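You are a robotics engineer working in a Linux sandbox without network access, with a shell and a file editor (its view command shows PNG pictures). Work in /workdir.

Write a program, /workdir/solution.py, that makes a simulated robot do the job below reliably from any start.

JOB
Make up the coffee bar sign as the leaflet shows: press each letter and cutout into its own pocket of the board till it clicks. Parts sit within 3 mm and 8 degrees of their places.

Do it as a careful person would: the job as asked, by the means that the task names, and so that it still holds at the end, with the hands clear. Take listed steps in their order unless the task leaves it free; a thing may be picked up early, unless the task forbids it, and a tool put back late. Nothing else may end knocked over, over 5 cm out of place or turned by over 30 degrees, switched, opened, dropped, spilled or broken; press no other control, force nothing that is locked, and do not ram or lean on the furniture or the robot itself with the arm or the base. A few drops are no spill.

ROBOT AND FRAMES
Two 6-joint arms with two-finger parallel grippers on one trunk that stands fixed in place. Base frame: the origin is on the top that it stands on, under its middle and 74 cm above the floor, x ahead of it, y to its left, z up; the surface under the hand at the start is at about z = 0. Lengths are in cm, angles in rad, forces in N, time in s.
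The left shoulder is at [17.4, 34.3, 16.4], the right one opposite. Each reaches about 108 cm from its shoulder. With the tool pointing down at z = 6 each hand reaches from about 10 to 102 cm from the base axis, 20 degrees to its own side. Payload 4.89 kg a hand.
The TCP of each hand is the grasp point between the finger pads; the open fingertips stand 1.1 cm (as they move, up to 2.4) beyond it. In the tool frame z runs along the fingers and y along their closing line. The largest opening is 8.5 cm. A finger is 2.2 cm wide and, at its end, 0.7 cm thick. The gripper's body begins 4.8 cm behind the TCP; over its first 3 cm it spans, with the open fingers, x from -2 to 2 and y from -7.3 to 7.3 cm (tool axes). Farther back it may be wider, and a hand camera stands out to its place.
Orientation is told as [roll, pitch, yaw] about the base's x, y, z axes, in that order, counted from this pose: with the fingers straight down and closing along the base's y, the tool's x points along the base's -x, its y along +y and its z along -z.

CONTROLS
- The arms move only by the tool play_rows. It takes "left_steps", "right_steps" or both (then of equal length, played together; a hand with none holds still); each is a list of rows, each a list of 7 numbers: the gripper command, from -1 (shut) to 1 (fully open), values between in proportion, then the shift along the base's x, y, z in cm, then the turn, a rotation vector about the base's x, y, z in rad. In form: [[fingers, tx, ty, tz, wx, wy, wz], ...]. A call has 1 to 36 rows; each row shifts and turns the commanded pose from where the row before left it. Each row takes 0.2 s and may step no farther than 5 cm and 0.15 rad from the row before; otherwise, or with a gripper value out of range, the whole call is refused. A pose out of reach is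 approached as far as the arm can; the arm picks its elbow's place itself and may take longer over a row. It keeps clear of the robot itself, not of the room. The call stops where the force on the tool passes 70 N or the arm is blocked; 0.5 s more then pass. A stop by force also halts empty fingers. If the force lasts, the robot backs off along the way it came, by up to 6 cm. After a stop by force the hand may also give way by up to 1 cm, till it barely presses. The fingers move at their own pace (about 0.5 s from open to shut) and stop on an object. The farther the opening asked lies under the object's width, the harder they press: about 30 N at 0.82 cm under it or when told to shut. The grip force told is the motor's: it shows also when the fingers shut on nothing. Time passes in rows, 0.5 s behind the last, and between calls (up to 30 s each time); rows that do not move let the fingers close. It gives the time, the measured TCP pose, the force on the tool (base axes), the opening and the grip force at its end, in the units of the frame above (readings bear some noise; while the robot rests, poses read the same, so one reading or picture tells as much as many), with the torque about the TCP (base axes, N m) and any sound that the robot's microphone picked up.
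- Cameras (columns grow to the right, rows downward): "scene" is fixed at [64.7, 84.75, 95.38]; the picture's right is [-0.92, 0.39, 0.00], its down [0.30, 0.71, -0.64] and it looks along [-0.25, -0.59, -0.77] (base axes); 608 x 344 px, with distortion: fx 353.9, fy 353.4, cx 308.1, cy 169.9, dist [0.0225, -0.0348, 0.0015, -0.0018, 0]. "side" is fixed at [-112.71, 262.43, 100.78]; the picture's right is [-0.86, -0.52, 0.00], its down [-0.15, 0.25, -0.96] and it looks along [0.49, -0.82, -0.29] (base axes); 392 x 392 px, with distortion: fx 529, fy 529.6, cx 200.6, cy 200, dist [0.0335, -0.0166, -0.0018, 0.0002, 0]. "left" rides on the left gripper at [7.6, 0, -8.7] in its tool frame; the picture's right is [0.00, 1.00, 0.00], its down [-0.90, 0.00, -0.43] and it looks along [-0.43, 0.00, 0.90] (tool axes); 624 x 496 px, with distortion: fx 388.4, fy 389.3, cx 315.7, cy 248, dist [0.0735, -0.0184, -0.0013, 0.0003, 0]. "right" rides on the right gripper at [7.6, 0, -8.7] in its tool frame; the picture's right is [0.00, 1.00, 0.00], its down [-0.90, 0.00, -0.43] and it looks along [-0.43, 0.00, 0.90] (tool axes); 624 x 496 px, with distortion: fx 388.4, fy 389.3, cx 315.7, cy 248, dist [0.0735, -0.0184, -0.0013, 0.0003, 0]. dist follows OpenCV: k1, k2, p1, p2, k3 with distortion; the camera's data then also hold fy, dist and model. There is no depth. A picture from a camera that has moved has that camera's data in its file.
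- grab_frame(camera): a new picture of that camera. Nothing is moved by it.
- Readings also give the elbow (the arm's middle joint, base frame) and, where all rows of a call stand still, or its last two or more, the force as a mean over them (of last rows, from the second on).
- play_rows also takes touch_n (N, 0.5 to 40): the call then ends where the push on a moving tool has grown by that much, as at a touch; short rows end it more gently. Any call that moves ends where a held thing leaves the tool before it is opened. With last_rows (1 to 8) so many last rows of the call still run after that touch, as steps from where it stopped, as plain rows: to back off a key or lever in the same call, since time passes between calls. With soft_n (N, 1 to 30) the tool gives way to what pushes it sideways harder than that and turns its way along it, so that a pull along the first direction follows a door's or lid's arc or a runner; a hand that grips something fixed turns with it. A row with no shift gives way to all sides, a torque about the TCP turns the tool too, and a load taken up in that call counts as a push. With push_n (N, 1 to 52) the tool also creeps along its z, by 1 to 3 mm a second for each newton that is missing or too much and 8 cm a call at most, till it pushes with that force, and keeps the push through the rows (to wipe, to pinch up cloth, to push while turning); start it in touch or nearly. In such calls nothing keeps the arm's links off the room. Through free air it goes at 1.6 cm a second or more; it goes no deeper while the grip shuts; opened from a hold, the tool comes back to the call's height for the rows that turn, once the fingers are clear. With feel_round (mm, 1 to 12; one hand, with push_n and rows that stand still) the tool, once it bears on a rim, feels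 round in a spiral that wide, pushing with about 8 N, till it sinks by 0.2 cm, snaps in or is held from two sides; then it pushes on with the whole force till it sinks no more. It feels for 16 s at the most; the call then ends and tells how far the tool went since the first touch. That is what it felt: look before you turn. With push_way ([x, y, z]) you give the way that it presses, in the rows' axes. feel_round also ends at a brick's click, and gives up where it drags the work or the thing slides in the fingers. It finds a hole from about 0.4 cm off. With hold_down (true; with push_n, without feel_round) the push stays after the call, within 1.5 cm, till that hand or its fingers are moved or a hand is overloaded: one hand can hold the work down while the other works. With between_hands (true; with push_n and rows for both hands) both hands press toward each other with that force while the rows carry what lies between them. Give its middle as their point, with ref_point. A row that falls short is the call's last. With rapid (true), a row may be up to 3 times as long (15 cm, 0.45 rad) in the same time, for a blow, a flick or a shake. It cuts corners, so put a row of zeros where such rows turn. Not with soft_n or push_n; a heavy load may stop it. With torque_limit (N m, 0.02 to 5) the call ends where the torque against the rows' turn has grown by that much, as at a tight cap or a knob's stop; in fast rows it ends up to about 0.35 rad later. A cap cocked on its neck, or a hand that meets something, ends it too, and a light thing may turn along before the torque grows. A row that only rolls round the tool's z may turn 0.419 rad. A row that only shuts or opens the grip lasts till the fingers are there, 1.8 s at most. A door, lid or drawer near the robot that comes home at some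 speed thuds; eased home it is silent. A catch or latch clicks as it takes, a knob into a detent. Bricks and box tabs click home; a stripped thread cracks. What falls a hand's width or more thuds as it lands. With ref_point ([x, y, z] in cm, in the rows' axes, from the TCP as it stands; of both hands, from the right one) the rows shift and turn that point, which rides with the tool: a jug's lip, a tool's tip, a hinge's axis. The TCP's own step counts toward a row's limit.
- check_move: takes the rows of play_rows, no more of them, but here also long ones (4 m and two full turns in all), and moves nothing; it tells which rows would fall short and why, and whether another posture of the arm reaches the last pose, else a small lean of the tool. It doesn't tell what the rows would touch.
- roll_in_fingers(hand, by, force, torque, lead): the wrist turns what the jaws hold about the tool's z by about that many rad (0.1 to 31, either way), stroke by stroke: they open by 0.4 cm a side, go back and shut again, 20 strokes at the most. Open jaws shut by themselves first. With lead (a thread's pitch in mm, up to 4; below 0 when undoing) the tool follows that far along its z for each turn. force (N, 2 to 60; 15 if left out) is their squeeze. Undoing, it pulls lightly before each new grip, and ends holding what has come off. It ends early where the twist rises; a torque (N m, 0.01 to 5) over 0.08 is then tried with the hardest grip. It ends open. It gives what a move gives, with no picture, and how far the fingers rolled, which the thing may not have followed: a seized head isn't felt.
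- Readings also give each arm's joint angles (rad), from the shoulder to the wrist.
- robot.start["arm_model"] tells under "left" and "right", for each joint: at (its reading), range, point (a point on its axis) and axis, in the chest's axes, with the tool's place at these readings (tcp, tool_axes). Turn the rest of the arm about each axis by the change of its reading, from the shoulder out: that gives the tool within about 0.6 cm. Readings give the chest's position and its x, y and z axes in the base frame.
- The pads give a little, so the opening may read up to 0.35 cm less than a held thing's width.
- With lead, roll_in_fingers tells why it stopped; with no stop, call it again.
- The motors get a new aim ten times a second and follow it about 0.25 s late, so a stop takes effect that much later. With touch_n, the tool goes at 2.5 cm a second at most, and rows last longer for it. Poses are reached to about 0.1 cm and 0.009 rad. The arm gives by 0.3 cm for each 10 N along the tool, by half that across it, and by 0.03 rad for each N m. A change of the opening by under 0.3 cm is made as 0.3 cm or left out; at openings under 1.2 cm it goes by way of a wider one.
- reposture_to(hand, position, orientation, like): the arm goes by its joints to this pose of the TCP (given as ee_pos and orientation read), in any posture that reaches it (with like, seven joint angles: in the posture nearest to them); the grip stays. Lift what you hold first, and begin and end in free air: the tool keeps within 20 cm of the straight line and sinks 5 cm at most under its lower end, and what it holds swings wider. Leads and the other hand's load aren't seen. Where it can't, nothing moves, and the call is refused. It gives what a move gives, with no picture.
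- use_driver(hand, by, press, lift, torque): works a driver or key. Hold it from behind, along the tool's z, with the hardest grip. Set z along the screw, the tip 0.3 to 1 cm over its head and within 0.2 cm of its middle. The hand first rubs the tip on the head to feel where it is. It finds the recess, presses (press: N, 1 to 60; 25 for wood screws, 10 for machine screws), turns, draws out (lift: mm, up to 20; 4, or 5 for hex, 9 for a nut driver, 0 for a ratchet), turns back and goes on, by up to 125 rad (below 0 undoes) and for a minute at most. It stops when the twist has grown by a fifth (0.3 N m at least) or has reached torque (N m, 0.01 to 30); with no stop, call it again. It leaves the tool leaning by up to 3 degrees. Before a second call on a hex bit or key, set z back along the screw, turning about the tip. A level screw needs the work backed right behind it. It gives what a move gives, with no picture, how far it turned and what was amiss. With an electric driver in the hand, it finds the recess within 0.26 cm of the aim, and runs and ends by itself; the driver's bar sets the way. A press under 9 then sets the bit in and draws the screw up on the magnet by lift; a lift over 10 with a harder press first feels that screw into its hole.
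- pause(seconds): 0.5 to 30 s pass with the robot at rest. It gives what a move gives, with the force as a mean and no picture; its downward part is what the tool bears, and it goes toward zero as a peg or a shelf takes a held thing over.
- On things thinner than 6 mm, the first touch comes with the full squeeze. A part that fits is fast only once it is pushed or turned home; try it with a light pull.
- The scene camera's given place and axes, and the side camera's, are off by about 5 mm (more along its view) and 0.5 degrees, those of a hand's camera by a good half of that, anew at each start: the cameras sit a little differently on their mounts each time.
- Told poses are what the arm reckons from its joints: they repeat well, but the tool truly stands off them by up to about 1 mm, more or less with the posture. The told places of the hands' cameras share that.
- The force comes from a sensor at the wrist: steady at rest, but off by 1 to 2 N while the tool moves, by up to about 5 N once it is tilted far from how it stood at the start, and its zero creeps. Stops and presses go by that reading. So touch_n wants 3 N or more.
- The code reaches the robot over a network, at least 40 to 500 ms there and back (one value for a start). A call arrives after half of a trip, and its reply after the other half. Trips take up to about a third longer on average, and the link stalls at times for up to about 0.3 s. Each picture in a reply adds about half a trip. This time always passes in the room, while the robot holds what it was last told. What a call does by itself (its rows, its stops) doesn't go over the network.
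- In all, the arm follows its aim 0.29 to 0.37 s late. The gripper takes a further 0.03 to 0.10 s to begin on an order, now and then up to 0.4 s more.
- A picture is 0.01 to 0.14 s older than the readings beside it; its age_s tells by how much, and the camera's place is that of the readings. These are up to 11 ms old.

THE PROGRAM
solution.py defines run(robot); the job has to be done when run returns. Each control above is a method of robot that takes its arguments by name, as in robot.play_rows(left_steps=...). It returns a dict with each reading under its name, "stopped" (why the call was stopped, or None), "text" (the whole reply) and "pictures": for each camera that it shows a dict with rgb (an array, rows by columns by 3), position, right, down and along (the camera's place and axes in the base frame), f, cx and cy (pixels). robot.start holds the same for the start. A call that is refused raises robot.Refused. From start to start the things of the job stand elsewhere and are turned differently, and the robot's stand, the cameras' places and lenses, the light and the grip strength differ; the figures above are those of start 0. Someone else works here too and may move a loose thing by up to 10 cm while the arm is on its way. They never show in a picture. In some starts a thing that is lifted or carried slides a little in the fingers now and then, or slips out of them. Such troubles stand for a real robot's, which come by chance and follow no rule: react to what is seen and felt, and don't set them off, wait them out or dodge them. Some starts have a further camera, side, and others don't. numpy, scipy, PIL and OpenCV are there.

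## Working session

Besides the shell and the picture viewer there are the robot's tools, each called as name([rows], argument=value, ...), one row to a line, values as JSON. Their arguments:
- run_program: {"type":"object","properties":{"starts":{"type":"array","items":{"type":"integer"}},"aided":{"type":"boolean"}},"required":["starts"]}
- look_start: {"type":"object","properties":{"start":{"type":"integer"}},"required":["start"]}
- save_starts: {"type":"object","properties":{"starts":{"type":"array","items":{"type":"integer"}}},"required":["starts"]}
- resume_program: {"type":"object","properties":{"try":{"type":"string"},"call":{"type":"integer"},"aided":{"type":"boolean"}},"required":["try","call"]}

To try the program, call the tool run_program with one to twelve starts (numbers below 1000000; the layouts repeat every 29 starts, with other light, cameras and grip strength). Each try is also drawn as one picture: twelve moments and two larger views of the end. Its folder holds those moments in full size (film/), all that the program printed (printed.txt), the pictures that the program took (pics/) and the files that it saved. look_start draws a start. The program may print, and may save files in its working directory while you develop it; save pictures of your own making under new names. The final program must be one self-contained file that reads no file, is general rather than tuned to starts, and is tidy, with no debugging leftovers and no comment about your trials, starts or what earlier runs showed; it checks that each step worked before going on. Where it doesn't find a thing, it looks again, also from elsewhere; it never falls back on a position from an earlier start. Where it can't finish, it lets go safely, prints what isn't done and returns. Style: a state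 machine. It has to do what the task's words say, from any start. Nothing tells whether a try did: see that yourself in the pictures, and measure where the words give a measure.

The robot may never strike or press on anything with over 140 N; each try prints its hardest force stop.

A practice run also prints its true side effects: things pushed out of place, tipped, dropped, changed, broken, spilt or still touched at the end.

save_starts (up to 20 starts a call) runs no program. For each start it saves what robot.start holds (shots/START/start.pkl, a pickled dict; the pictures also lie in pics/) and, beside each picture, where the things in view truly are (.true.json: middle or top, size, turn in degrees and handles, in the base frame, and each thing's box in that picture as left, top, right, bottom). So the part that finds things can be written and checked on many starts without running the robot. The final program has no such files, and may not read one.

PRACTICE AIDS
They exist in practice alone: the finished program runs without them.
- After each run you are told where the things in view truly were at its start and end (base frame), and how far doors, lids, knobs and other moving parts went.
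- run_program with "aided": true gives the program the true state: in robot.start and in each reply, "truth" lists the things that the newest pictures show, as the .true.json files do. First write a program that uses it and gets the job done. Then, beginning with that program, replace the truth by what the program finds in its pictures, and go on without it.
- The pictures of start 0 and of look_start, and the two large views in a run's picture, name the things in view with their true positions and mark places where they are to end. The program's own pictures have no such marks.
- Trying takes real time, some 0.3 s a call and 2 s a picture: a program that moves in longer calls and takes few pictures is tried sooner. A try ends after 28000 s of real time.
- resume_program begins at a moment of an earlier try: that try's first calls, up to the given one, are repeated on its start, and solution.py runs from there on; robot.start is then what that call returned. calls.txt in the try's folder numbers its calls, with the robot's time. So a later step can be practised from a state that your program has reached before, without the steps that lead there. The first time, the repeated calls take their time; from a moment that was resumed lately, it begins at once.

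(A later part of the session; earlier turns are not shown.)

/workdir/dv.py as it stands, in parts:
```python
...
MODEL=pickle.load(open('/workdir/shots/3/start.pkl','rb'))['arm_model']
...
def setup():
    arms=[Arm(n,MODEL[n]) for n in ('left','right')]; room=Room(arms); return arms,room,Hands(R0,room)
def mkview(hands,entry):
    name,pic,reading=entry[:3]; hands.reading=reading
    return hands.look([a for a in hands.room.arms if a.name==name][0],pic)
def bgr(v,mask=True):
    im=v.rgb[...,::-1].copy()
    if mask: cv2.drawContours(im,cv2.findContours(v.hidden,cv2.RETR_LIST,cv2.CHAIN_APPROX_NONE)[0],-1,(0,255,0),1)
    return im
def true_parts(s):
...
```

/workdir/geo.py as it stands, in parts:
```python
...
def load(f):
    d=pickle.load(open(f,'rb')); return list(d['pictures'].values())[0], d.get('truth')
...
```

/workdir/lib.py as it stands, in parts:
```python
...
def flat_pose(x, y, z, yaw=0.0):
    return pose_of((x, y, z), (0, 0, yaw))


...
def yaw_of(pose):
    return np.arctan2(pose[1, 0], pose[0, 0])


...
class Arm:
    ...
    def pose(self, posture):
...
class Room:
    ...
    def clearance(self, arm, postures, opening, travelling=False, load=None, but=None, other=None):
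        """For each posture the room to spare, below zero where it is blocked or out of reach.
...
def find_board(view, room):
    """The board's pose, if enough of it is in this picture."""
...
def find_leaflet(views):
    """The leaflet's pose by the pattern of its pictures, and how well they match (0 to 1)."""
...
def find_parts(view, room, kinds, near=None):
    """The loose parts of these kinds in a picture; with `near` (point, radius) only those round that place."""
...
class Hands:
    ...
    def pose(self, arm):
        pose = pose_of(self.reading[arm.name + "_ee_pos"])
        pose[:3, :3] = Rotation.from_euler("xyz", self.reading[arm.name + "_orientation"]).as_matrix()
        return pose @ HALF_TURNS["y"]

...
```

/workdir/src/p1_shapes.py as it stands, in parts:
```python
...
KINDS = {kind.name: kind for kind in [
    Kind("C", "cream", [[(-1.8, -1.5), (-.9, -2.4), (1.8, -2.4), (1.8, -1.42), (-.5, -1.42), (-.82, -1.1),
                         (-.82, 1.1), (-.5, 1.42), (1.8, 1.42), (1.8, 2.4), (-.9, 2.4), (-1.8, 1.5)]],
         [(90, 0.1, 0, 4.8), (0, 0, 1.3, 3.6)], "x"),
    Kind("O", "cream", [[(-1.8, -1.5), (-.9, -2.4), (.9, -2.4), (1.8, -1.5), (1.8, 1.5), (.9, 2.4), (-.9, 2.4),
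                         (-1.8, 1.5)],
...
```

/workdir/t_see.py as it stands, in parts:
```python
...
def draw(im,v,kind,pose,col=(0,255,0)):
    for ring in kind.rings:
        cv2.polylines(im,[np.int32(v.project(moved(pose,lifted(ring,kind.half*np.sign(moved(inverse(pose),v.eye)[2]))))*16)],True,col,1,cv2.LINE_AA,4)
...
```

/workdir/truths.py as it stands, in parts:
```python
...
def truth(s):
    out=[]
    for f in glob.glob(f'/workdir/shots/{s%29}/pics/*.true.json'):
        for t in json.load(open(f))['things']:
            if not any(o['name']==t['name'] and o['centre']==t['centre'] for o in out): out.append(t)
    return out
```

```bash
cd /workdir && cat src/p5_see.py src/p6_hands.py src/p7_scout.py src/dev_survey.py
```

```text
# ---------------------------------------------------------------- finding things in pictures

# Colours as the first two tones, with the table top as white.
COLOURS = {"table": (0, 0), "face": (-0.05, -0.03), "wood": (0.17, -0.27), "cream": (0.03, -0.085),
           "yellow": (0.2, -0.55), "red": (0.64, -0.08), "brown": (0.31, -0.19), "blue": (-0.1, 0.03)}
FLAT = (3, 3, 0.05, 0.004, 0.004, 0.3)      # how far a pose may be off, for a thing that lies flat


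def fit_edges(view, edges_at, pose, spread, reaches, axes=np.eye(3)):
    """Moves a pose until the model's edges lie on the picture's. `edges_at(pose)` gives points, directions
    and the tones that change across each. Returns the pose, the share of edges found and their number."""
    expected, frame = pose, np.kron(np.eye(2), axes)
    stiffness = frame @ np.diag(1 / np.square(spread)) @ frame.T
    for reach in reaches:
        points, along, change = edges_at(pose)
        pixels = view.project(moved(pose, points))
        shown = view.shows(pixels, 4)
        if shown.sum() < 12:
            return pose, 0.0, 0
        points, along, change, pixels = points[shown], along[shown], change[shown], pixels[shown]
        tangent = unit(view.project(moved(pose, points + 0.02 * along)) - pixels)
        normal = tangent[:, ::-1] * (1, -1)
        miss, strength = nearest_edges(view, pixels, tangent, normal, change, reach)
        slopes = np.stack([((view.project(moved(stepped(pose, 1e-4 * axis), points)) - pixels) * normal).sum(1) / 1e-4
                           for axis in np.eye(6)], 1)
        step, pull = np.zeros(6), stiffness @ step_between(pose, expected)
        for width in (1.0, 0.6, 0.4, 0.3):
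            weight = strength / (1 + ((miss - slopes @ step) / (0.3 + width * reach / 2)) ** 2) ** 2
            weighted = slopes.T * weight / (1 + reach / 4) ** 2
            step = np.linalg.solve(weighted @ slopes + stiffness, weighted @ miss + pull)
        pose = stepped(pose, step)
    found = strength * np.exp(-0.5 * ((miss - slopes @ step) / 1.3) ** 2)
    return pose, found.mean(), found.sum()


def nearest_edges(view, pixels, tangent, normal, change, reach):
    """Along each normal, the offset of the best edge and how sure it is (0 to 1)."""
    across = np.arange(-reach - 4, reach + 5.0)
    line = pixels[:, None] + across[:, None] * normal[:, None]
    profile = np.mean([view.sample(view.tones, line + shift * tangent[:, None]) for shift in (-2, 0, 2)], 0)
    steps = (profile[:, 2:] - profile[:, :-2])
    steps = (steps[:, :-2] + 2 * steps[:, 1:-1] + steps[:, 2:]) / 4
    size = np.linalg.norm(steps * change[:, None], axis=-1)
    across, inner = across[3:-3], size[:, 1:-1]
    peak = (inner >= size[:, :-2]) & (inner >= size[:, 2:]) & view.shows(line[:, 3:-3])
    best = (peak * np.minimum(inner, 1.5 + 0.2 * inner) * np.exp(-0.5 * (across / reach) ** 2)).argmax(1)
    rows = np.arange(len(best))
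    before, top, after = size[rows, best], size[rows, best + 1], size[rows, best + 2]
    offset = across[best] + np.clip(0.5 * (after - before) / np.maximum(2 * top - before - after, 1e-6), -0.5, 0.5)
    return offset, peak[rows, best] * top ** 4 / (top ** 4 + 0.6 ** 4)


def part_edges(view, kind):
    hue = 1 / min(0.35 * np.linalg.norm(COLOURS[kind.colour]), 0.07)
    points, along, first, second = np.moveaxis(kind.edges, 1, 0)

    def edges_at(pose):
        eye = moved(inverse(pose), view.eye)
        sight = unit(eye - points)
        facing = np.c_[(sight * first).sum(1), (sight * second).sum(1)]
        ray = (points + 0.04 * (first + second))[:, None] + np.linspace(0.15, 4.5, 24)[:, None] * sight[:, None]
        shown = (facing.max(1) > 0.1) & ~kind.contains(ray).any(1)
        crease = facing.min(1) > 0
        top = first[:, 2] * eye[2] > 0
        wide = facing.max(1) * THICK * view.focal[0] / np.linalg.norm(eye) > 4
        use = shown & (top | (~crease & wide))
        change = np.where(top[:, None], (hue, hue, 1 / 0.12), (hue, hue, 1 / 0.3))
        return points[use], along[use], change[use]
    return edges_at


def board_edges(open_pockets):
    rings = [POCKET_RIMS[i] for i in open_pockets] + [BOARD.rings[0]]
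    points, along, change = [], [], []
    for ring in rings:
        outer = ring is BOARD.rings[0]
        spots, sides = along_ring(ring, 0.6, 1.5) if outer else along_ring(ring, 0.3)
        points.append(lifted(spots, BOARD.half))
        along.append(np.cross(UP, lifted(outward(ring), 0))[sides])
        change.append(np.tile((1 / 0.07, 1 / 0.07, 1 / 0.15 if outer else 0), (len(spots), 1)))
    edges = np.vstack(points), np.vstack(along), np.vstack(change)
    return lambda pose: edges


def fit_board(view, room, pose, spread=FLAT, reaches=(10, 6, 3, 2)):
    """The board's pose near a guess, from its outline and the rims of the open pockets."""
    hidden = view.hidden.copy()
    for i in room.filled:
        view.hide(POCKETS[i][0], seat_pose(pose, i))
    result = fit_edges(view, board_edges(set(range(len(POCKETS))) - room.filled), pose, spread, reaches)
    view.hidden = hidden
    return result


def contrast(image, shown, width):
    """What differs from its surroundings, and zero where nothing is in sight."""
    shown = shown.astype(np.float32)
    around = cv2.GaussianBlur(image * shown, (0, 0), width) / (cv2.GaussianBlur(shown, (0, 0), width) + 1e-3)
    return np.clip(image - around, -0.5, 0.5) * shown


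def find_board(view, room):
    """The board's pose, if enough of it is in this picture."""
    cell, size = 0.5, 90
    middle = np.array([32, 0, BOARD_SIZE[2]])
    red = cv2.GaussianBlur(view.tones[..., 0] + view.tones[..., 2], (0, 0), 1.5)
    patch = contrast(*view.flattened(red, middle, (180, 240), cell), 2 / cell)
    guesses = []
    for yaw in np.arange(0, 2 * np.pi, 0.06):
        drawn = np.full((size, size), 200, np.uint8)
        for ring, shade in [(BOARD.rings[0], 0)] + [(rim, 255) for rim in POCKET_RIMS]:
            corners = moved(flat_pose(0, 0, 0, yaw), lifted(ring, 0))[:, :2] / cell + (size - 1) / 2
            cv2.fillPoly(drawn, [np.int32(corners * 16)], shade, cv2.LINE_AA, 4)
        model = contrast(drawn / np.float32(255), np.ones_like(drawn), 2 / cell)
        _, score, _, place = cv2.minMaxLoc(cv2.matchTemplate(patch, model, cv2.TM_CCORR))
        x, y = middle[:2] + (np.array(place) + (size - np.array(patch.shape[::-1])) / 2) * cell
        guesses.append((score, flat_pose(x, y, BOARD.half, yaw)))
    guesses.sort(key=lambda guess: -guess[0])
    pose, quality, count = max((fit_board(view, room, pose, (3, 3, 0.4, 0.01, 0.01, 0.3)) for _, pose in guesses[:4]),
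                               key=lambda fit: fit[1] * fit[2])
    return flat_pose(*pose[:2, 3], BOARD.half, yaw_of(pose)) if quality > 0.6 and count > 100 else None


def find_leaflet(views):
    """The leaflet's pose by the pattern of its pictures, and how well they match (0 to 1)."""
    cell, wide, high = 0.5, 92, 54
    drawn = np.full((high, wide), 170, np.uint8)
    sheet = [(-21, 0), (21, 0), (21, 30), (-21, 30)]
    for shade, corners in [(1.0, sheet)] + LEAFLET_PICTURES:
        cv2.fillPoly(drawn, [np.int32((np.array(corners) / cell + ((wide - 1) / 2, 3)) * 16)], 255 * shade, cv2.LINE_AA, 4)
    model = contrast(np.log(drawn.astype(np.float32)), np.ones_like(drawn), 2.5 / cell)
    right, up = np.meshgrid(np.arange(-130, 130.5) * cell, (np.arange(high) - 3) * cell)
    sheet = np.stack([np.where(up > 0, up * np.sin(LEAFLET_LEAN), up), -right, up.clip(0) * np.cos(LEAFLET_LEAN)], -1)
    lights = [cv2.GaussianBlur(view.tones[..., 2], (0, 0), 2) for view in views]

    def match(x, yaw):
        plane = flat_pose(x, 0, 0, yaw)
        product, energy = 0, 0
        for view, light in zip(views, lights):
            pixels = view.project(moved(plane, sheet))
            shown = view.shows(pixels)
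            patch = contrast(view.sample(light, pixels), shown, 2.5 / cell)
            product += cv2.matchTemplate(patch, model, cv2.TM_CCORR)[0]
            energy += cv2.matchTemplate(patch * patch + 0.01 * shown, np.ones_like(model), cv2.TM_CCORR)[0] / 2
            energy += cv2.matchTemplate(shown.astype(np.float32), model * model, cv2.TM_CCORR)[0] / 2
        score = product / (energy + 0.25 * (model * model).sum())
        along = right[0, score.argmax()] + (wide - 1) / 2 * cell
        return score.max(), x, yaw, plane @ flat_pose(0, -along, 0)

    best = max((match(x, yaw) for x in np.arange(42, 70, 1.5) for yaw in np.arange(-0.4, 0.41, 0.08)),
               key=lambda m: m[0])
    for size in (1, 0.5, 0.5, 0.25):
        best = max((match(best[1] + size * a, best[2] + size * b) for a in (-1, 0, 1) for b in (-0.05, 0, 0.05)),
                   key=lambda m: m[0])
    return best[3], best[0]


def colour_labels(view, room):
    """For each pixel the number of its colour in COLOURS."""
    size = (view.width // 8, view.height // 8)
    pixels = np.stack(np.meshgrid(*[np.arange(n) * 8 + 3.5 for n in size]), -1)
    points = view.on_level(pixels, BOARD.half).reshape(pixels.shape[:2] + (3,))
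    on_board = room.over_board(points, 1.0)
    scale = view.focal[0] / view.eye[2]
    hues = cv2.GaussianBlur(view.tones[..., :2], (0, 0), 0.8 + 0.04 * scale)
    # the table's own colour drifts a little with glare and shade
    small = cv2.resize(hues, size, interpolation=cv2.INTER_AREA)
    bare = (view.shows(pixels) & ~on_board & (np.linalg.norm(small, axis=-1) < 0.045)).astype(np.float32)
    drift = cv2.GaussianBlur(small * bare[..., None], (0, 0), 0.4 * scale)
    drift /= cv2.GaussianBlur(bare, (0, 0), 0.4 * scale)[..., None] + 0.05
    hues -= cv2.resize(drift, hues.shape[1::-1])
    distances = []
    for colour in np.array(list(COLOURS.values()), np.float32):
        amount = np.clip(hues @ colour / max(colour @ colour, 1e-6), 0.75, 1.2)
        distances.append(np.linalg.norm(hues - amount[..., None] * colour, axis=-1))
    off_board = cv2.resize(np.uint8(~on_board), hues.shape[1::-1], interpolation=cv2.INTER_NEAREST)
    return np.argmin([d + off_board * (name in ("face", "wood")) for name, d in zip(COLOURS, distances)], 0)


def shadow(view, kind, pose, middle, size, cell):
    """The part's outline as the camera sees it, drawn on the level patch round `middle`."""
    drawn = np.zeros((size, size), np.uint8)
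    ends = []
    for z in (kind.half, -kind.half):
        rays = [moved(pose, lifted(ring, z)) - view.eye for ring in kind.rings]
        ends.append([np.int32(((view.eye + ray * (middle[2] - view.eye[2]) / ray[:, 2:] - middle)[:, :2] / cell
                               + (size - 1) / 2) * 16) for ray in rays])
        cv2.fillPoly(drawn, ends[-1], 1, shift=4)
    for top, bottom in zip(*ends):
        for side in np.stack([top, bottom, np.roll(bottom, 1, 0), np.roll(top, 1, 0)], 1):
            cv2.fillConvexPoly(drawn, side, 1, shift=4)
    return drawn.astype(np.float32)


def match_part(view, coloured, guesses, spread, slack, axes=np.eye(3), tries=5):
    """The Part that fits best. Each guess (kind, pose) may be `slack` cm off; `coloured` marks its colour."""
    cell, size = 0.1, 96
    middle = np.mean([pose[:3, 3] for _, pose in guesses], 0)
    extra = int(slack / cell)
    patch, shown = view.flattened(coloured, middle, (size + 2 * extra,) * 2, cell)
    votes = (2 * patch - 1) * shown
    ranked = []
    for kind, pose in guesses:
        drawn = shadow(view, kind, pose, middle, size, cell)
        _, score, _, place = cv2.minMaxLoc(cv2.matchTemplate(votes, drawn, cv2.TM_CCORR))
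        ranked.append((score, kind, shifted(pose, np.r_[(np.array(place) - extra) * cell, 0])))
    ranked.sort(key=lambda entry: -entry[0])
    scale = view.focal[0] / np.linalg.norm(middle - view.eye)
    reaches = [int(np.ceil(scale * cm)) + 1 for cm in (0.22, 0.15, 0.08, 0.04)]
    patch, shown = patch[extra:-extra, extra:-extra], shown[extra:-extra, extra:-extra]
    tried, fitted = [], []
    for _, kind, pose in ranked:
        if len(tried) < tries and not any(kind is k and kind.gap(pose, p)[1] < 0.2 and kind.gap(pose, p)[0] < 0.5
                                          for k, p in tried):
            tried.append((kind, pose))
            pose, edges, _ = fit_edges(view, part_edges(view, kind), pose, spread, reaches, axes)
            drawn = shadow(view, kind, pose, middle, size, cell)
            inside = (drawn * patch * shown).sum()
            fitted.append((inside, (drawn * shown).sum(), drawn.sum(), edges, kind, pose))
    most = max(fit[0] for fit in fitted)
    return max((Part(kind, kind.face_up(pose), edges * inside / (seen + most - inside + 1) * np.sqrt(seen / (area + 1)))
                for inside, seen, area, edges, kind, pose in fitted), key=lambda part: part.quality)


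def find_parts(view, room, kinds, near=None):
    """The loose parts of these kinds in a picture; with `near` (point, radius) only those round that place."""
    labels = colour_labels(view, room)
    hidden = view.hidden.copy()
    for part in room.seated():
        view.hide(part.kind, part.pose)
    found = []
    for colour in sorted({kind.colour for kind in kinds}):
        coloured = np.uint8(labels == list(COLOURS).index(colour))
        width = 2 * int(0.2 * view.focal[0] / view.eye[2]) + 1
        solid = cv2.morphologyEx(coloured & (view.hidden == 0), cv2.MORPH_OPEN, np.ones((width, width), np.uint8))
        solid = cv2.morphologyEx(solid, cv2.MORPH_CLOSE, np.ones((width, width), np.uint8))
        _, _, boxes, centres = cv2.connectedComponentsWithStats(solid)
        for box, centre in zip(boxes[1:], centres[1:]):
            point, right, below = view.on_level(centre + np.array([(0, 0), (1, 0), (0, 1)]), THICK / 2)
            area = box[cv2.CC_STAT_AREA] * np.linalg.norm(np.cross(right - point, below - point))
            if not (1.5 < area < 70 and room.over_table(point) and np.linalg.norm(point - view.eye) < 75):
                continue
            if near is not None and np.linalg.norm((point - near[0])[:2]) > near[1]:
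                continue
            part = identify(view, room, coloured.astype(np.float32), [k for k in kinds if k.colour == colour], centre)
            if part.quality > 0.3:
                found.append(part)
    view.hidden = hidden
    return found


def identify(view, room, coloured, kinds, pixel):
    """The part at a blob of colour: one that lies as parts usually do, or else in any other way."""
    def guesses(rests, level):
        for kind in kinds:
            for rest in rests(kind):
                x, y, _ = view.on_level(pixel, level + rest[2, 3])[0]
                half = any(abs(rest[2, :3] @ turn[:3, :3] @ rest[2, :3] - 1) < 1e-3 for turn in kind.symmetries[1:])
                for yaw in np.arange(0, np.pi if half else 2 * np.pi, np.pi / 15):
                    yield kind, flat_pose(x, y, level, yaw) @ rest

    level = BOARD_SIZE[2] * room.over_board(view.on_level(pixel, BOARD_SIZE[2] + THICK / 2)[0])
    spread = (3, 3, 0.15, 0.02, 0.02, 0.3)
    part = match_part(view, coloured, list(guesses(lambda k: k.rests if k.name == "saucer" else k.rests[:1], level)),
                      spread, 1.2)
    return part


# ---------------------------------------------------------------- driving the robot

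class Trouble(Exception):
    """A step did not go as planned."""


class Hands:
    """Moves the arms, keeps their latest readings and takes pictures."""

    MAX_ROWS = 36

    def __init__(self, robot, room):
        self.robot, self.room = robot, room
        self.reading = robot.start
        self.asked = {arm: FULL_OPENING for arm in room.arms}
        self.mounts = {arm: np.eye(4) for arm in room.arms}
        self.whites = {arm: np.ones(3) for arm in room.arms}
        self.clicked = False

    def pose(self, arm):
        pose = pose_of(self.reading[arm.name + "_ee_pos"])
        pose[:3, :3] = Rotation.from_euler("xyz", self.reading[arm.name + "_orientation"]).as_matrix()
        return pose @ HALF_TURNS["y"]

    def posture(self, arm):
        return arm.posture(self.pose(arm))

    def opening(self, arm):
        return float(np.clip(self.reading[arm.name + "_opening"], 0, FULL_OPENING))

    def lift_force(self, arm):
        return self.reading[arm.name + "_force"][2]

    def rows(self, arm, steps):
        grip = float(np.clip(2 * self.asked[arm] / FULL_OPENING - 1, -1, 1))
        return {arm.name + "_steps": [[grip, *map(float, step)] for step in steps]}

    def play(self, arm, steps, **options):
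        """Plays the steps; returns why they were stopped, or None."""
        for first in range(0, len(steps), self.MAX_ROWS):
            self.reading = self.robot.play_rows(**self.rows(arm, steps[first:first + self.MAX_ROWS]), **options)
            self.clicked |= "snap" in str(self.reading.get("heard"))
            if self.reading["stopped"]:
                break
        return self.reading["stopped"]

    def straight(self, arm, goal, pace=ROW_SHIFT, **options):
        step = step_between(self.pose(arm), goal)
        count = int(max(np.linalg.norm(step[:3]) / pace, np.linalg.norm(step[3:]) / ROW_TURN)) + 1
        return self.play(arm, [step / count] * count, **options)

    def rise(self, arm, by, pace=2.0):
        return self.straight(arm, shifted(self.pose(arm), by * UP), pace)

    def grip(self, arm, opening):
        self.asked[arm] = opening
        self.play(arm, [np.zeros(6)])

    def travel(self, arm, goal, load=None):
        """Goes to a posture round whatever is in the way; returns why it was stopped, or None."""
        opening = self.opening(arm) if load is not None else max(self.opening(arm), self.asked[arm])
        way = self.room.route(arm, self.posture(arm), goal, opening, load, self.posture(self.room.other(arm)))
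        if way is None:
            raise Trouble(f"no free way for the {arm.name} arm")
        poses = [self.pose(arm)]
        for a, b in zip(way, way[1:]):
            fine = arm.pose(np.linspace(a, b, 60))
            used = np.r_[0, np.cumsum([max(np.divide(gap(p, q), (ROW_SHIFT, ROW_TURN))) for p, q in zip(fine, fine[1:])])]
            pace = np.r_[0.5, np.ones(max(0, int(np.ceil(used[-1] - 1)))), 0.5]
            shares = np.interp(np.cumsum(pace) / pace.sum() * used[-1], used, np.linspace(0, 1, 60))
            poses += list(arm.pose(a + shares[:, None] * (b - a)))
            poses.append(poses[-1])
        return self.play(arm, [step_between(p, q) for p, q in zip(poses, poses[1:-1])])

    def park(self, arm):
        if row_count(self.posture(arm), arm.parked) > 0.3:
            self.asked[arm] = FULL_OPENING
            self.travel(arm, arm.parked)

    def look(self, arm, picture=None):
        picture = picture or self.robot.grab_frame(camera=arm.name)["pictures"][arm.name]
        balls = np.vstack([a.balls(self.posture(a), self.opening(a)) for a in self.room.arms])
        eye = moved(self.pose(arm), CAMERA_IN_TOOL[:3, 3])
        balls = balls[np.linalg.norm(balls[:, :3] - eye, axis=1) > balls[:, 3] + 3]
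        view = View(picture, self.mounts[arm], balls, self.room.tall_things())
        pixels = np.stack(np.meshgrid(range(4, view.width, 8), range(4, view.height, 8)), -1).reshape(-1, 2)
        points = view.on_level(pixels, 0)
        bare = pixels[view.shows(pixels) & self.room.over_table(points) & ~self.room.over_board(points, 3)]
        if len(bare) > 600:
            colours = cv2.blur(view.rgb.astype(np.float32), (5, 5))[bare[:, 1], bare[:, 0]] + 1e-3
            self.whites[arm] = np.median(colours / colours[:, 1:2], 0)
        view.balance(self.whites[arm])
        return view


# ---------------------------------------------------------------- where to look

class Scout:
    """Keeps track of the patches of the table that still want a look and picks the view that shows most."""

    HIGH = 36.0

    def __init__(self, room):
        self.room = room
        self.cells = np.array([(x, y, 1.0) for x in range(-6, 70, 4) for y in range(-78, 82, 4)])
        self.wanted = np.zeros(len(self.cells))
        self.views = []
        for arm in room.arms:
            postures = np.array([(-arm.side * turn, reach, self.HIGH, pitch, lean, roll)
                                 for turn in np.arange(-1.2, 1.6, 0.3) for reach in (30, 42, 54)
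                                 for pitch, lean, roll in [(0.25, 0, 0), (0.75, 0, 0), (0.3, 0.4, 0), (0.7, 0.5, 0),
                                                           (0.7, -0.4, 0), (0, 0, 1.5), (0, 0, -1.5)]])
            self.views += [(arm, posture, self._in_sight(arm, posture))
                           for posture in postures[arm.in_reach(postures)]]

    def _in_sight(self, arm, posture):
        camera = arm.pose(posture) @ CAMERA_IN_TOOL
        local = moved(inverse(camera), self.cells)
        right, down = (local[:, :2] / np.maximum(local[:, 2:], 1e-3)).T
        seen = (np.abs(right) < 0.72) & (down > -0.56) & (down < np.where(np.abs(right) < 0.17, 0.5, 0.05))
        seen &= self._sharp(camera[:3, 3])
        second = self.room.other(arm)
        links = np.vstack([arm.link_centres(posture)[arm.ROOT], second.link_centres(second.parked)[arm.ROOT]])
        links -= camera[:3, 3]
        along = unit(self.cells - camera[:3, 3]) @ links.T
        missed = (links ** 2).sum(1) - along ** 2 > (np.tile(arm.LINK_RADII[arm.ROOT], 2) + 1.5) ** 2
        return seen & (missed | (along < 0)).all(1)

    def _sharp(self, eye):
        distance = np.linalg.norm(self.cells - eye, axis=1)
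        return (distance < 62) & (eye[2] / distance > 0.68)

    def want(self, centre, spread):
        """Starts afresh, with the patches round a place wanted most."""
        self.wanted = np.exp(-0.5 * (np.linalg.norm(self.cells[:, :2] - centre[:2], axis=1) / spread) ** 2) + 1e-3

    def note(self, view):
        around = self.cells[:, None] + np.array([(2.5, 0, 0), (-2.5, 0, 0), (0, 2.5, 0), (0, -2.5, 0)])
        self.wanted[view.shows(view.project(around)).all(1) & self._sharp(view.eye)] *= 0.03

    def best_views(self, now):
        """(arm, posture) by their worth; `now` holds the arms' postures. Each one handed out counts as used."""
        free = np.zeros(len(self.views), bool)
        for arm in self.room.arms:
            own = np.array([view[0] is arm for view in self.views])
            postures = np.array([view[1] for view in self.views])[own]
            free[own] = self.room.clearance(arm, postures, FULL_OPENING, travelling=True) > 0.5
        worth = []
        for arm, posture, seen in self.views:
            second = self.room.other(arm)
            rows = row_count(now[arm], posture) + row_count(now[second], second.parked)
            worth.append(self.wanted[seen].sum() / (30 + rows))
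        for i in np.argsort(worth)[::-1]:
            if free[i]:
                arm, posture, seen = self.views[i]
                self.wanted[seen] *= 0.4
                yield arm, posture


def run(robot):
    import pickle, time
    arms = [Arm(n, robot.start["arm_model"][n]) for n in ("left", "right")]
    room = Room(arms); hands = Hands(robot, room)
    t0=time.process_time()
    scout = Scout(room); scout.want(np.array([32,0]), 45)
    print('scout',time.process_time()-t0)
    room.right_wall=min(room.right_wall, min((b[1]-b[3]) for b in arms[1].balls(hands.posture(arms[1])))-1)
    log=[]
    for arm in arms:
        hands.straight(arm, shifted(hands.pose(arm), (0,0,38-hands.pose(arm)[2,3])))
    for arm in arms:
        print(hands.travel(arm, arm.parked))
    def shot(arm):
        pic=robot.grab_frame(camera=arm.name)["pictures"][arm.name]
        log.append((arm.name,pic,{k:v for k,v in hands.reading.items() if k not in ('pictures','truth','text')}))
        return hands.look(arm,pic)
    for i in range(7):
        for arm, posture in scout.best_views({a: hands.posture(a) for a in arms}):
            hands.park(room.other(arm))
            st=hands.travel(arm, posture)
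            print(i,arm.name,posture.round(2),st,hands.reading['time_s'],np.round(gap(hands.pose(arm),arm.pose(posture)),3),scout.wanted.sum().round(1))
            scout.note(shot(arm))
            break
    pickle.dump(log,open('survey.pkl','wb'))
```

```bash
cd /workdir && cat t_see.py dv.py fake.py truths.py build.py
```

```text
from dv import *
import time,sys
def draw(im,v,kind,pose,col=(0,255,0)):
    for ring in kind.rings:
        cv2.polylines(im,[np.int32(v.project(moved(pose,lifted(ring,kind.half*np.sign(moved(inverse(pose),v.eye)[2]))))*16)],True,col,1,cv2.LINE_AA,4)
if __name__=='__main__':
  for f in sorted(glob.glob('runs/*/survey.pkl')):
    s=int(f.split('start')[1].split('/')[0]); log=pickle.load(open(f,'rb'))
    arms,room,hands=setup(); board,parts=true_parts(s)
    views=[mkview(hands,e) for e in log]
    t=time.time(); out=[]
    for v in views:
        b=find_board(v,room)
        out.append(None if b is None else np.round(step_between(board,b)[[0,1,5]],2).tolist())
        if b is not None and room.board is None: room.board=b
    print(s,'board',out,round(time.time()-t,1))
    t=time.time(); L,q=find_leaflet(views); print('  leaflet',L[:2,3].round(1),np.degrees(yaw_of(L)).round(1),round(q,2),round(time.time()-t,1))
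    room.leaflet=L
    views=[mkview(hands,e) for e in log]
    t=time.time(); seen=set()
    for i,v in enumerate(views):
        line=[]
        for p in find_parts(v,room,list(KINDS.values())):
            tp=min(parts,key=lambda q:np.linalg.norm(q.pose[:2,3]-p.pose[:2,3])); d,a=p.kind.gap(p.pose,tp.pose)
            ok=tp.kind is p.kind and d<1.2 and a<.2
            if ok: seen.add(id(tp))
            line.append(f'{p.kind.name}:{p.quality:.2f}'+('' if ok else f'[{tp.kind.name} {d:.1f} {np.degrees(a):.0f}]'))
        print('  ',i,' '.join(line))
    print('   missing',[p.kind.name for p in parts if id(p) not in seen],round(time.time()-t,1))
import pickle,glob,numpy as np,cv2
from lib import *
from mont import mont
from truths import truth
MODEL=pickle.load(open('/workdir/shots/3/start.pkl','rb'))['arm_model']
class R0: start={}
def setup():
    arms=[Arm(n,MODEL[n]) for n in ('left','right')]; room=Room(arms); return arms,room,Hands(R0,room)
def mkview(hands,entry):
    name,pic,reading=entry[:3]; hands.reading=reading
    return hands.look([a for a in hands.room.arms if a.name==name][0],pic)
def bgr(v,mask=True):
    im=v.rgb[...,::-1].copy()
    if mask: cv2.drawContours(im,cv2.findContours(v.hidden,cv2.RETR_LIST,cv2.CHAIN_APPROX_NONE)[0],-1,(0,255,0),1)
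    return im
def true_parts(s):
    out=[]
    for t in truth(s):
        n=t['name'].split()
        if n[1]=='board': board=flat_pose(*t['centre'],np.radians(t['yaw'])); continue
        k=KINDS[n[1].upper() if n[2:]==['letter'] else n[0]]
        P=flat_pose(*t['centre'][:2],0,np.radians(t['yaw']))@(k.rests[2] if t['tilt']>45 else k.rests[0])
        if not any(np.linalg.norm(p.pose[:2,3]-P[:2,3])<1 for p in out): out.append(Part(k,P))
    return board,out
import pickle,numpy as np
from scipy.spatial.transform import Rotation as Rot
class Fake:
    class Refused(Exception): pass
    def __init__(s,n):
        s.start=pickle.load(open(f'/workdir/shots/{n}/start.pkl','rb')); s.r=dict(s.start); s.t=0; s.calls=0
    def play_rows(s,left_steps=None,right_steps=None,**k):
        r=dict(s.r); s.calls+=1
        for h,rows in (('left',left_steps),('right',right_steps)):
            if not rows: continue
            assert len(rows)<=36
            p=np.array(r[h+'_ee_pos'],float); R=Rot.from_euler('xyz',r[h+'_orientation'])
            for row in rows:
                assert np.linalg.norm(row[1:4])<=5 and np.linalg.norm(row[4:])<=.15,row
                p+=row[1:4]; R=Rot.from_rotvec(row[4:])*R
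            r[h+'_ee_pos']=list(p); r[h+'_orientation']=list(R.as_euler('xyz')); r[h+'_opening']=4.25*(rows[-1][0]+1); s.t+=.2*len(rows)+.9
        r['time_s']=s.t; r['stopped']=None; s.r=r; return r
    def grab_frame(s,camera):
        p=dict(s.start['pictures'][camera]); R=Rot.from_euler('xyz',s.r[camera+'_orientation']).as_matrix()@np.diag([-1.,1,-1])
        p['position']=s.r[camera+'_ee_pos']+R@[7.6,0,-8.7]; p['right']=R@[0,1,0]; p['down']=R@[-.903,0,-.43]; p['along']=R@[-.43,0,.903]
        return {'pictures':{camera:p}}
import json,glob,numpy as np
def truth(s):
    out=[]
    for f in glob.glob(f'/workdir/shots/{s%29}/pics/*.true.json'):
        for t in json.load(open(f))['things']:
            if not any(o['name']==t['name'] and o['centre']==t['centre'] for o in out): out.append(t)
    return out
import glob,sys
parts=sorted(glob.glob('/workdir/src/p[0-9]*.py'))
src=''.join(open(f).read() for f in parts)
open('/workdir/lib.py','w').write(src)
if len(sys.argv)>1:
    extra='' if sys.argv[1]=='final' else open(f'/workdir/src/{sys.argv[1]}.py').read()
    open('/workdir/solution.py','w').write(src+extra)
print(len(src.split('\n')),'lines')
```

```bash
cd /workdir && sed -i 's/patch \* patch + 0.01 \* shown, np.ones_like/patch * patch + np.float32(0.01) * shown, np.ones_like/' src/p5_see.py && python build.py && python t_see.py
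```

```text
1048 lines
116 board [[0.17, -0.08, -0.0], [-0.04, 0.44, -0.0], None, None, [0.23, 0.16, -0.01], None, [0.19, 0.41, -0.0]] 1.7
  leaflet [57.3  3.2] -0.7 0.54 8.9
   0 steam:0.86 steam:0.85 bean:0.69[A 21.8 33] F:0.81 O:0.83 R:0.66 A:0.67 B:0.69
   1 steam:0.93 bean:0.77 C:0.89 E:0.94 E:0.87 F:0.87 cup:0.82 saucer:0.54[saucer 0.3 180]
   2 steam:0.51 steam:0.88 bean:0.76[A 21.8 30] F:0.75 O:0.83 R:0.62 A:0.67
   3 steam:0.82 steam:0.76 B:0.74
   4 bean:0.74[A 22.0 28] C:0.86 E:0.94 C:0.32[E 1.0 90] cup:0.71 A:0.73
   5 
   6 steam:0.87 bean:0.94 F:0.91 saucer:0.76[saucer 0.4 180]
   missing ['saucer'] 7.8
117 board [[0.05, -0.15, -0.0], [0.02, 0.25, -0.0], None, None, [0.19, 0.1, -0.0], None, [0.12, 0.2, -0.0]] 1.3
  leaflet [58.3 25.9] -9.9 0.55 7.3
   0 steam:0.90 steam:0.91 bean:0.79[O 6.4 80] E:0.83 A:0.63 B:0.80 R:0.65
   1 steam:0.75 bean:0.59 E:0.91 F:0.44 C:0.88 saucer:0.89[saucer 0.4 180] cup:0.74
   2 steam:0.93 steam:0.86 F:0.93 A:0.57 B:0.77 R:0.51
   3 steam:0.69 bean:0.60[O 6.5 83] O:0.85 R:0.34
   4 steam:0.73 E:0.87 F:0.71[E 0.3 1] A:0.67
   5 
   6 bean:0.52[O 6.0 77] bean:0.87 O:0.90 saucer:0.73 saucer:0.33[cup 0.1 1]
   missing [] 5.5
119 board [[-0.18, 0.19, 0.0], [0.15, 0.25, -0.01], [-0.03, 0.1, 0.0], [-0.1, -0.13, 0.01], None, None, [-0.05, 0.43, -0.01]] 1.3
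  leaflet [55.  -2.2] 0.7 0.49 7.4
   0 steam:0.83 steam:0.86 bean:0.80[E 6.7 9] bean:0.72 E:0.85 F:0.66 A:0.64 B:0.82
   1 steam:0.86 steam:0.94 F:0.92 O:0.95 B:0.79 R:0.80
   2 steam:0.78 bean:0.80[E 6.8 12] bean:0.38[bean 0.4 16] C:0.80 E:0.85 E:0.87 F:0.85 saucer:0.64 cup:0.73
   3 bean:0.74 F:0.85
   4 steam:0.94 E:0.90 F:0.47 cup:0.84
   5 steam:0.92 steam:0.95 bean:0.72[E 7.0 12] F:0.89 A:0.76
   6 B:0.79 R:0.88
   missing [] 5.8
126 board [[-0.36, 0.03, 0.01], None, [-0.21, 0.13, 0.0], None, None, None, None] 1.3
  leaflet [ 58.7 -28. ] -7.7 0.55 7.6
   0 steam:0.82 bean:0.43[O 11.0 79] bean:0.82 O:0.94 E:0.91 E:0.89 cup:0.74 saucer:0.68
   1 C:0.92 F:0.64 cup:0.48
   2 steam:0.65 bean:0.72[O 11.0 76] bean:0.77 F:0.84 O:0.90 A:0.69
   3 steam:0.33[steam 0.9 22] E:0.58 B:0.74
   4 steam:0.70 steam:0.81 bean:0.81[O 10.9 78] F:0.91 O:0.96 R:0.67 A:0.81 B:0.80
   5 E:0.88 cup:0.87
   6 steam:0.62 E:0.87 C:0.92 F:0.91 saucer:0.52[saucer 0.3 180]
   missing [] 5.1
127 board [[0.22, -0.15, -0.0], [0.11, -0.43, 0.0], [0.36, -0.07, -0.0], None, None, [-0.05, -0.12, 0.0], None] 1.8
  leaflet [54.4 31.1] -15.2 0.57 8.2
   0 steam:0.74 steam:0.89 bean:0.74[steam 5.9 63] F:0.93 O:0.90 A:0.74 R:0.76 B:0.82
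   1 F:0.76 E:0.96 E:0.85 C:0.90 saucer:0.84[saucer 0.3 180] cup:0.71
   2 steam:0.81 steam:0.89 bean:0.66[steam 6.0 63] A:0.72 R:0.75 B:0.81
   3 O:0.85 F:0.93
   4 
   5 F:0.81 E:0.78 E:0.94 saucer:0.36[cup 1.3 28] R:0.38
   6 bean:0.73 C:0.67 cup:0.81
   missing ['saucer', 'steam'] 5.0
133 board [[0.03, 0.18, 0.0], None, [0.13, 0.11, -0.0], None, None, [-0.33, -0.02, 0.0], None] 2.2
  leaflet [52.3  4.2] 3.2 0.54 9.0
   0 steam:0.89 C:0.78 F:0.86 E:0.92 saucer:0.66[saucer 0.3 180] B:0.74
   1 steam:0.34 steam:0.88 steam:0.93 bean:0.82[B 13.3 54] R:0.73 B:0.70 A:0.65
   2 bean:0.59 E:0.82 C:0.69 F:0.90 E:0.70 cup:0.65 saucer:0.75
   3 F:0.73 C:0.58[C 0.6 88]
   4 cup:0.81
   5 steam:0.87 bean:0.35[B 13.4 40] O:0.82 R:0.81 B:0.79
   6 steam:0.81 bean:0.31[B 12.7 51] F:0.92 A:0.70
   missing [] 7.3
```

```bash
cd /workdir && cat mont.py && cat > t_see2.py <<'E'
from t_see import *
s=int(sys.argv[1]); f=glob.glob(f'runs/*_start{s}/survey.pkl')[0]; log=pickle.load(open(f,'rb'))
arms,room,hands=setup(); board,parts=true_parts(s)
views=[mkview(hands,e) for e in log]
room.board=find_board(views[0],room)
room.leaflet,q=find_leaflet(views)
views=[mkview(hands,e) for e in log]
ims=[]
for v in views[:6]:
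    im=bgr(v)
    for p in find_parts(v,room,list(KINDS.values())): draw(im,v,p.kind,p.pose,(255,0,255))
    ims.append(im)
cv2.imwrite('v/see.png',np.vstack([np.hstack(ims[:3]),np.hstack(ims[3:6])]))
E
python t_see2.py 127; python - <<'E'
import sys; sys.path.insert(0,'/workdir')
from dv import *
for r in KINDS['saucer'].rests: print(r[2].round(2))
print([t for t in truth(127) if 'saucer' in t['name']])
E
```

```text
import cv2, numpy as np, sys
def mont(ims, cols):
    h=max(i.shape[0] for i in ims); w=max(i.shape[1] for i in ims)
    rows=(len(ims)+cols-1)//cols
    M=np.zeros((rows*h,cols*w,3),np.uint8)
    for k,i in enumerate(ims):
        if i.ndim==2: i=cv2.cvtColor(i,cv2.COLOR_GRAY2BGR)
        M[k//cols*h:k//cols*h+i.shape[0],k%cols*w:k%cols*w+i.shape[1]]=i
    return M
[0.   0.   1.   0.95]
[-0.  -1.   0.   0.6]
[0.  1.  0.  0.6]
[{'name': 'saucer cutout', 'centre': [39.8, 34.2, 0.6], 'size': [5.6, 1.2, 1.9], 'yaw': -124.0, 'tilt': 90, 'foot_top_z': [0.0, 1.2], 'box': [138, 225, 160, 237]}]
```

View /workdir/v/see.png

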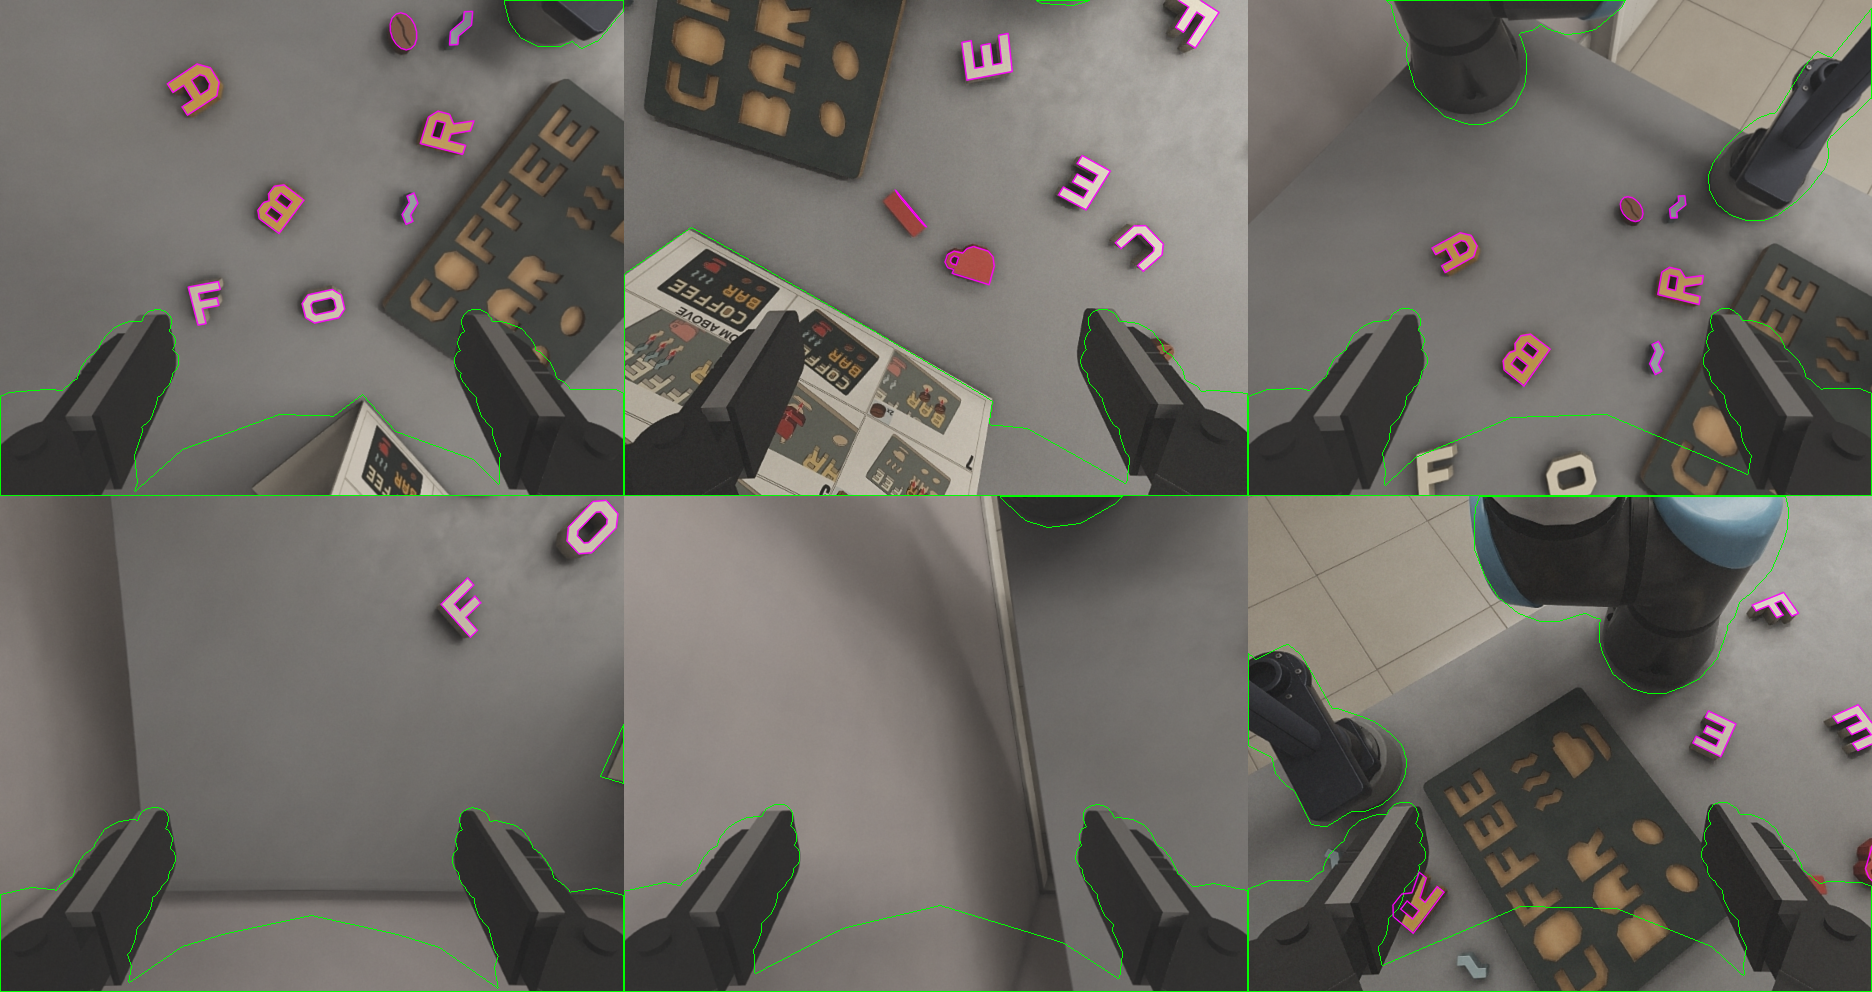

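```bash
cd /workdir && python - <<'E'
import sys; sys.path.insert(0,'/workdir')
from dv import *
import time
print(np.round(MODEL['left']['range'],2).tolist())
arms,room,hands=setup(); board,parts=true_parts(127); room.board=board; room.loose=parts; room.leaflet=flat_pose(54.4,31.1,0,-.26)
P=np.array([[0,30,5,0,0,0.]]*1000)+np.random.randn(1000,6)*[.5,5,1,.1,.1,1]
for n in (1,10,100,1000):
    t=time.time(); room.clearance(arms[0],P[:n],5); print(n,time.time()-t)
for s,L in [(116,(57.3,3.2,-.7)),(117,(58.3,25.9,-9.9)),(119,(55,-2.2,.7)),(126,(58.7,-28,-7.7)),(127,(54.4,31.1,-15.2)),(133,(52.3,4.2,3.2))]:
    b,p=true_parts(s); print(s,b[:2,3],round(np.degrees(yaw_of(b))),L, np.round([min(q.pose[1,3] for q in p),max(q.pose[1,3] for q in p)]))
print(sorted(set((t['tilt']) for s in range(29) for t in truth(s) if 'saucer' in t['name'])))
E
ls v | head -80
```

```text
[[-2.97, 2.97], [-1.66, 1.95], [0.0, 0.0], [0.03, 2.86], [-1.15, 4.76], [-2.97, 2.97], [-3.05, 3.05]]
1 0.0027790069580078125
10 0.00410008430480957
100 0.01920485496520996
1000 0.23494720458984375
116 [34.6 18.8] -83 (57.3, 3.2, -0.7) [-28.  58.]
117 [36. 20.] -90 (58.3, 25.9, -9.9) [-25.  70.]
119 [36.  0.] -90 (55, -2.2, 0.7) [-38.  48.]
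126 [ 31.  -17.8] -2 (58.7, -28, -7.7) [-70.  31.]
127 [22.  16.8] 180 (54.4, 31.1, -15.2) [-26.  71.]
133 [18.5 -0.6] 92 (52.3, 4.2, 3.2) [-52.  41.]
[90]
a.png
b.png
c.png
lay.png
m0.png
m1.png
m2.png
see.png
```

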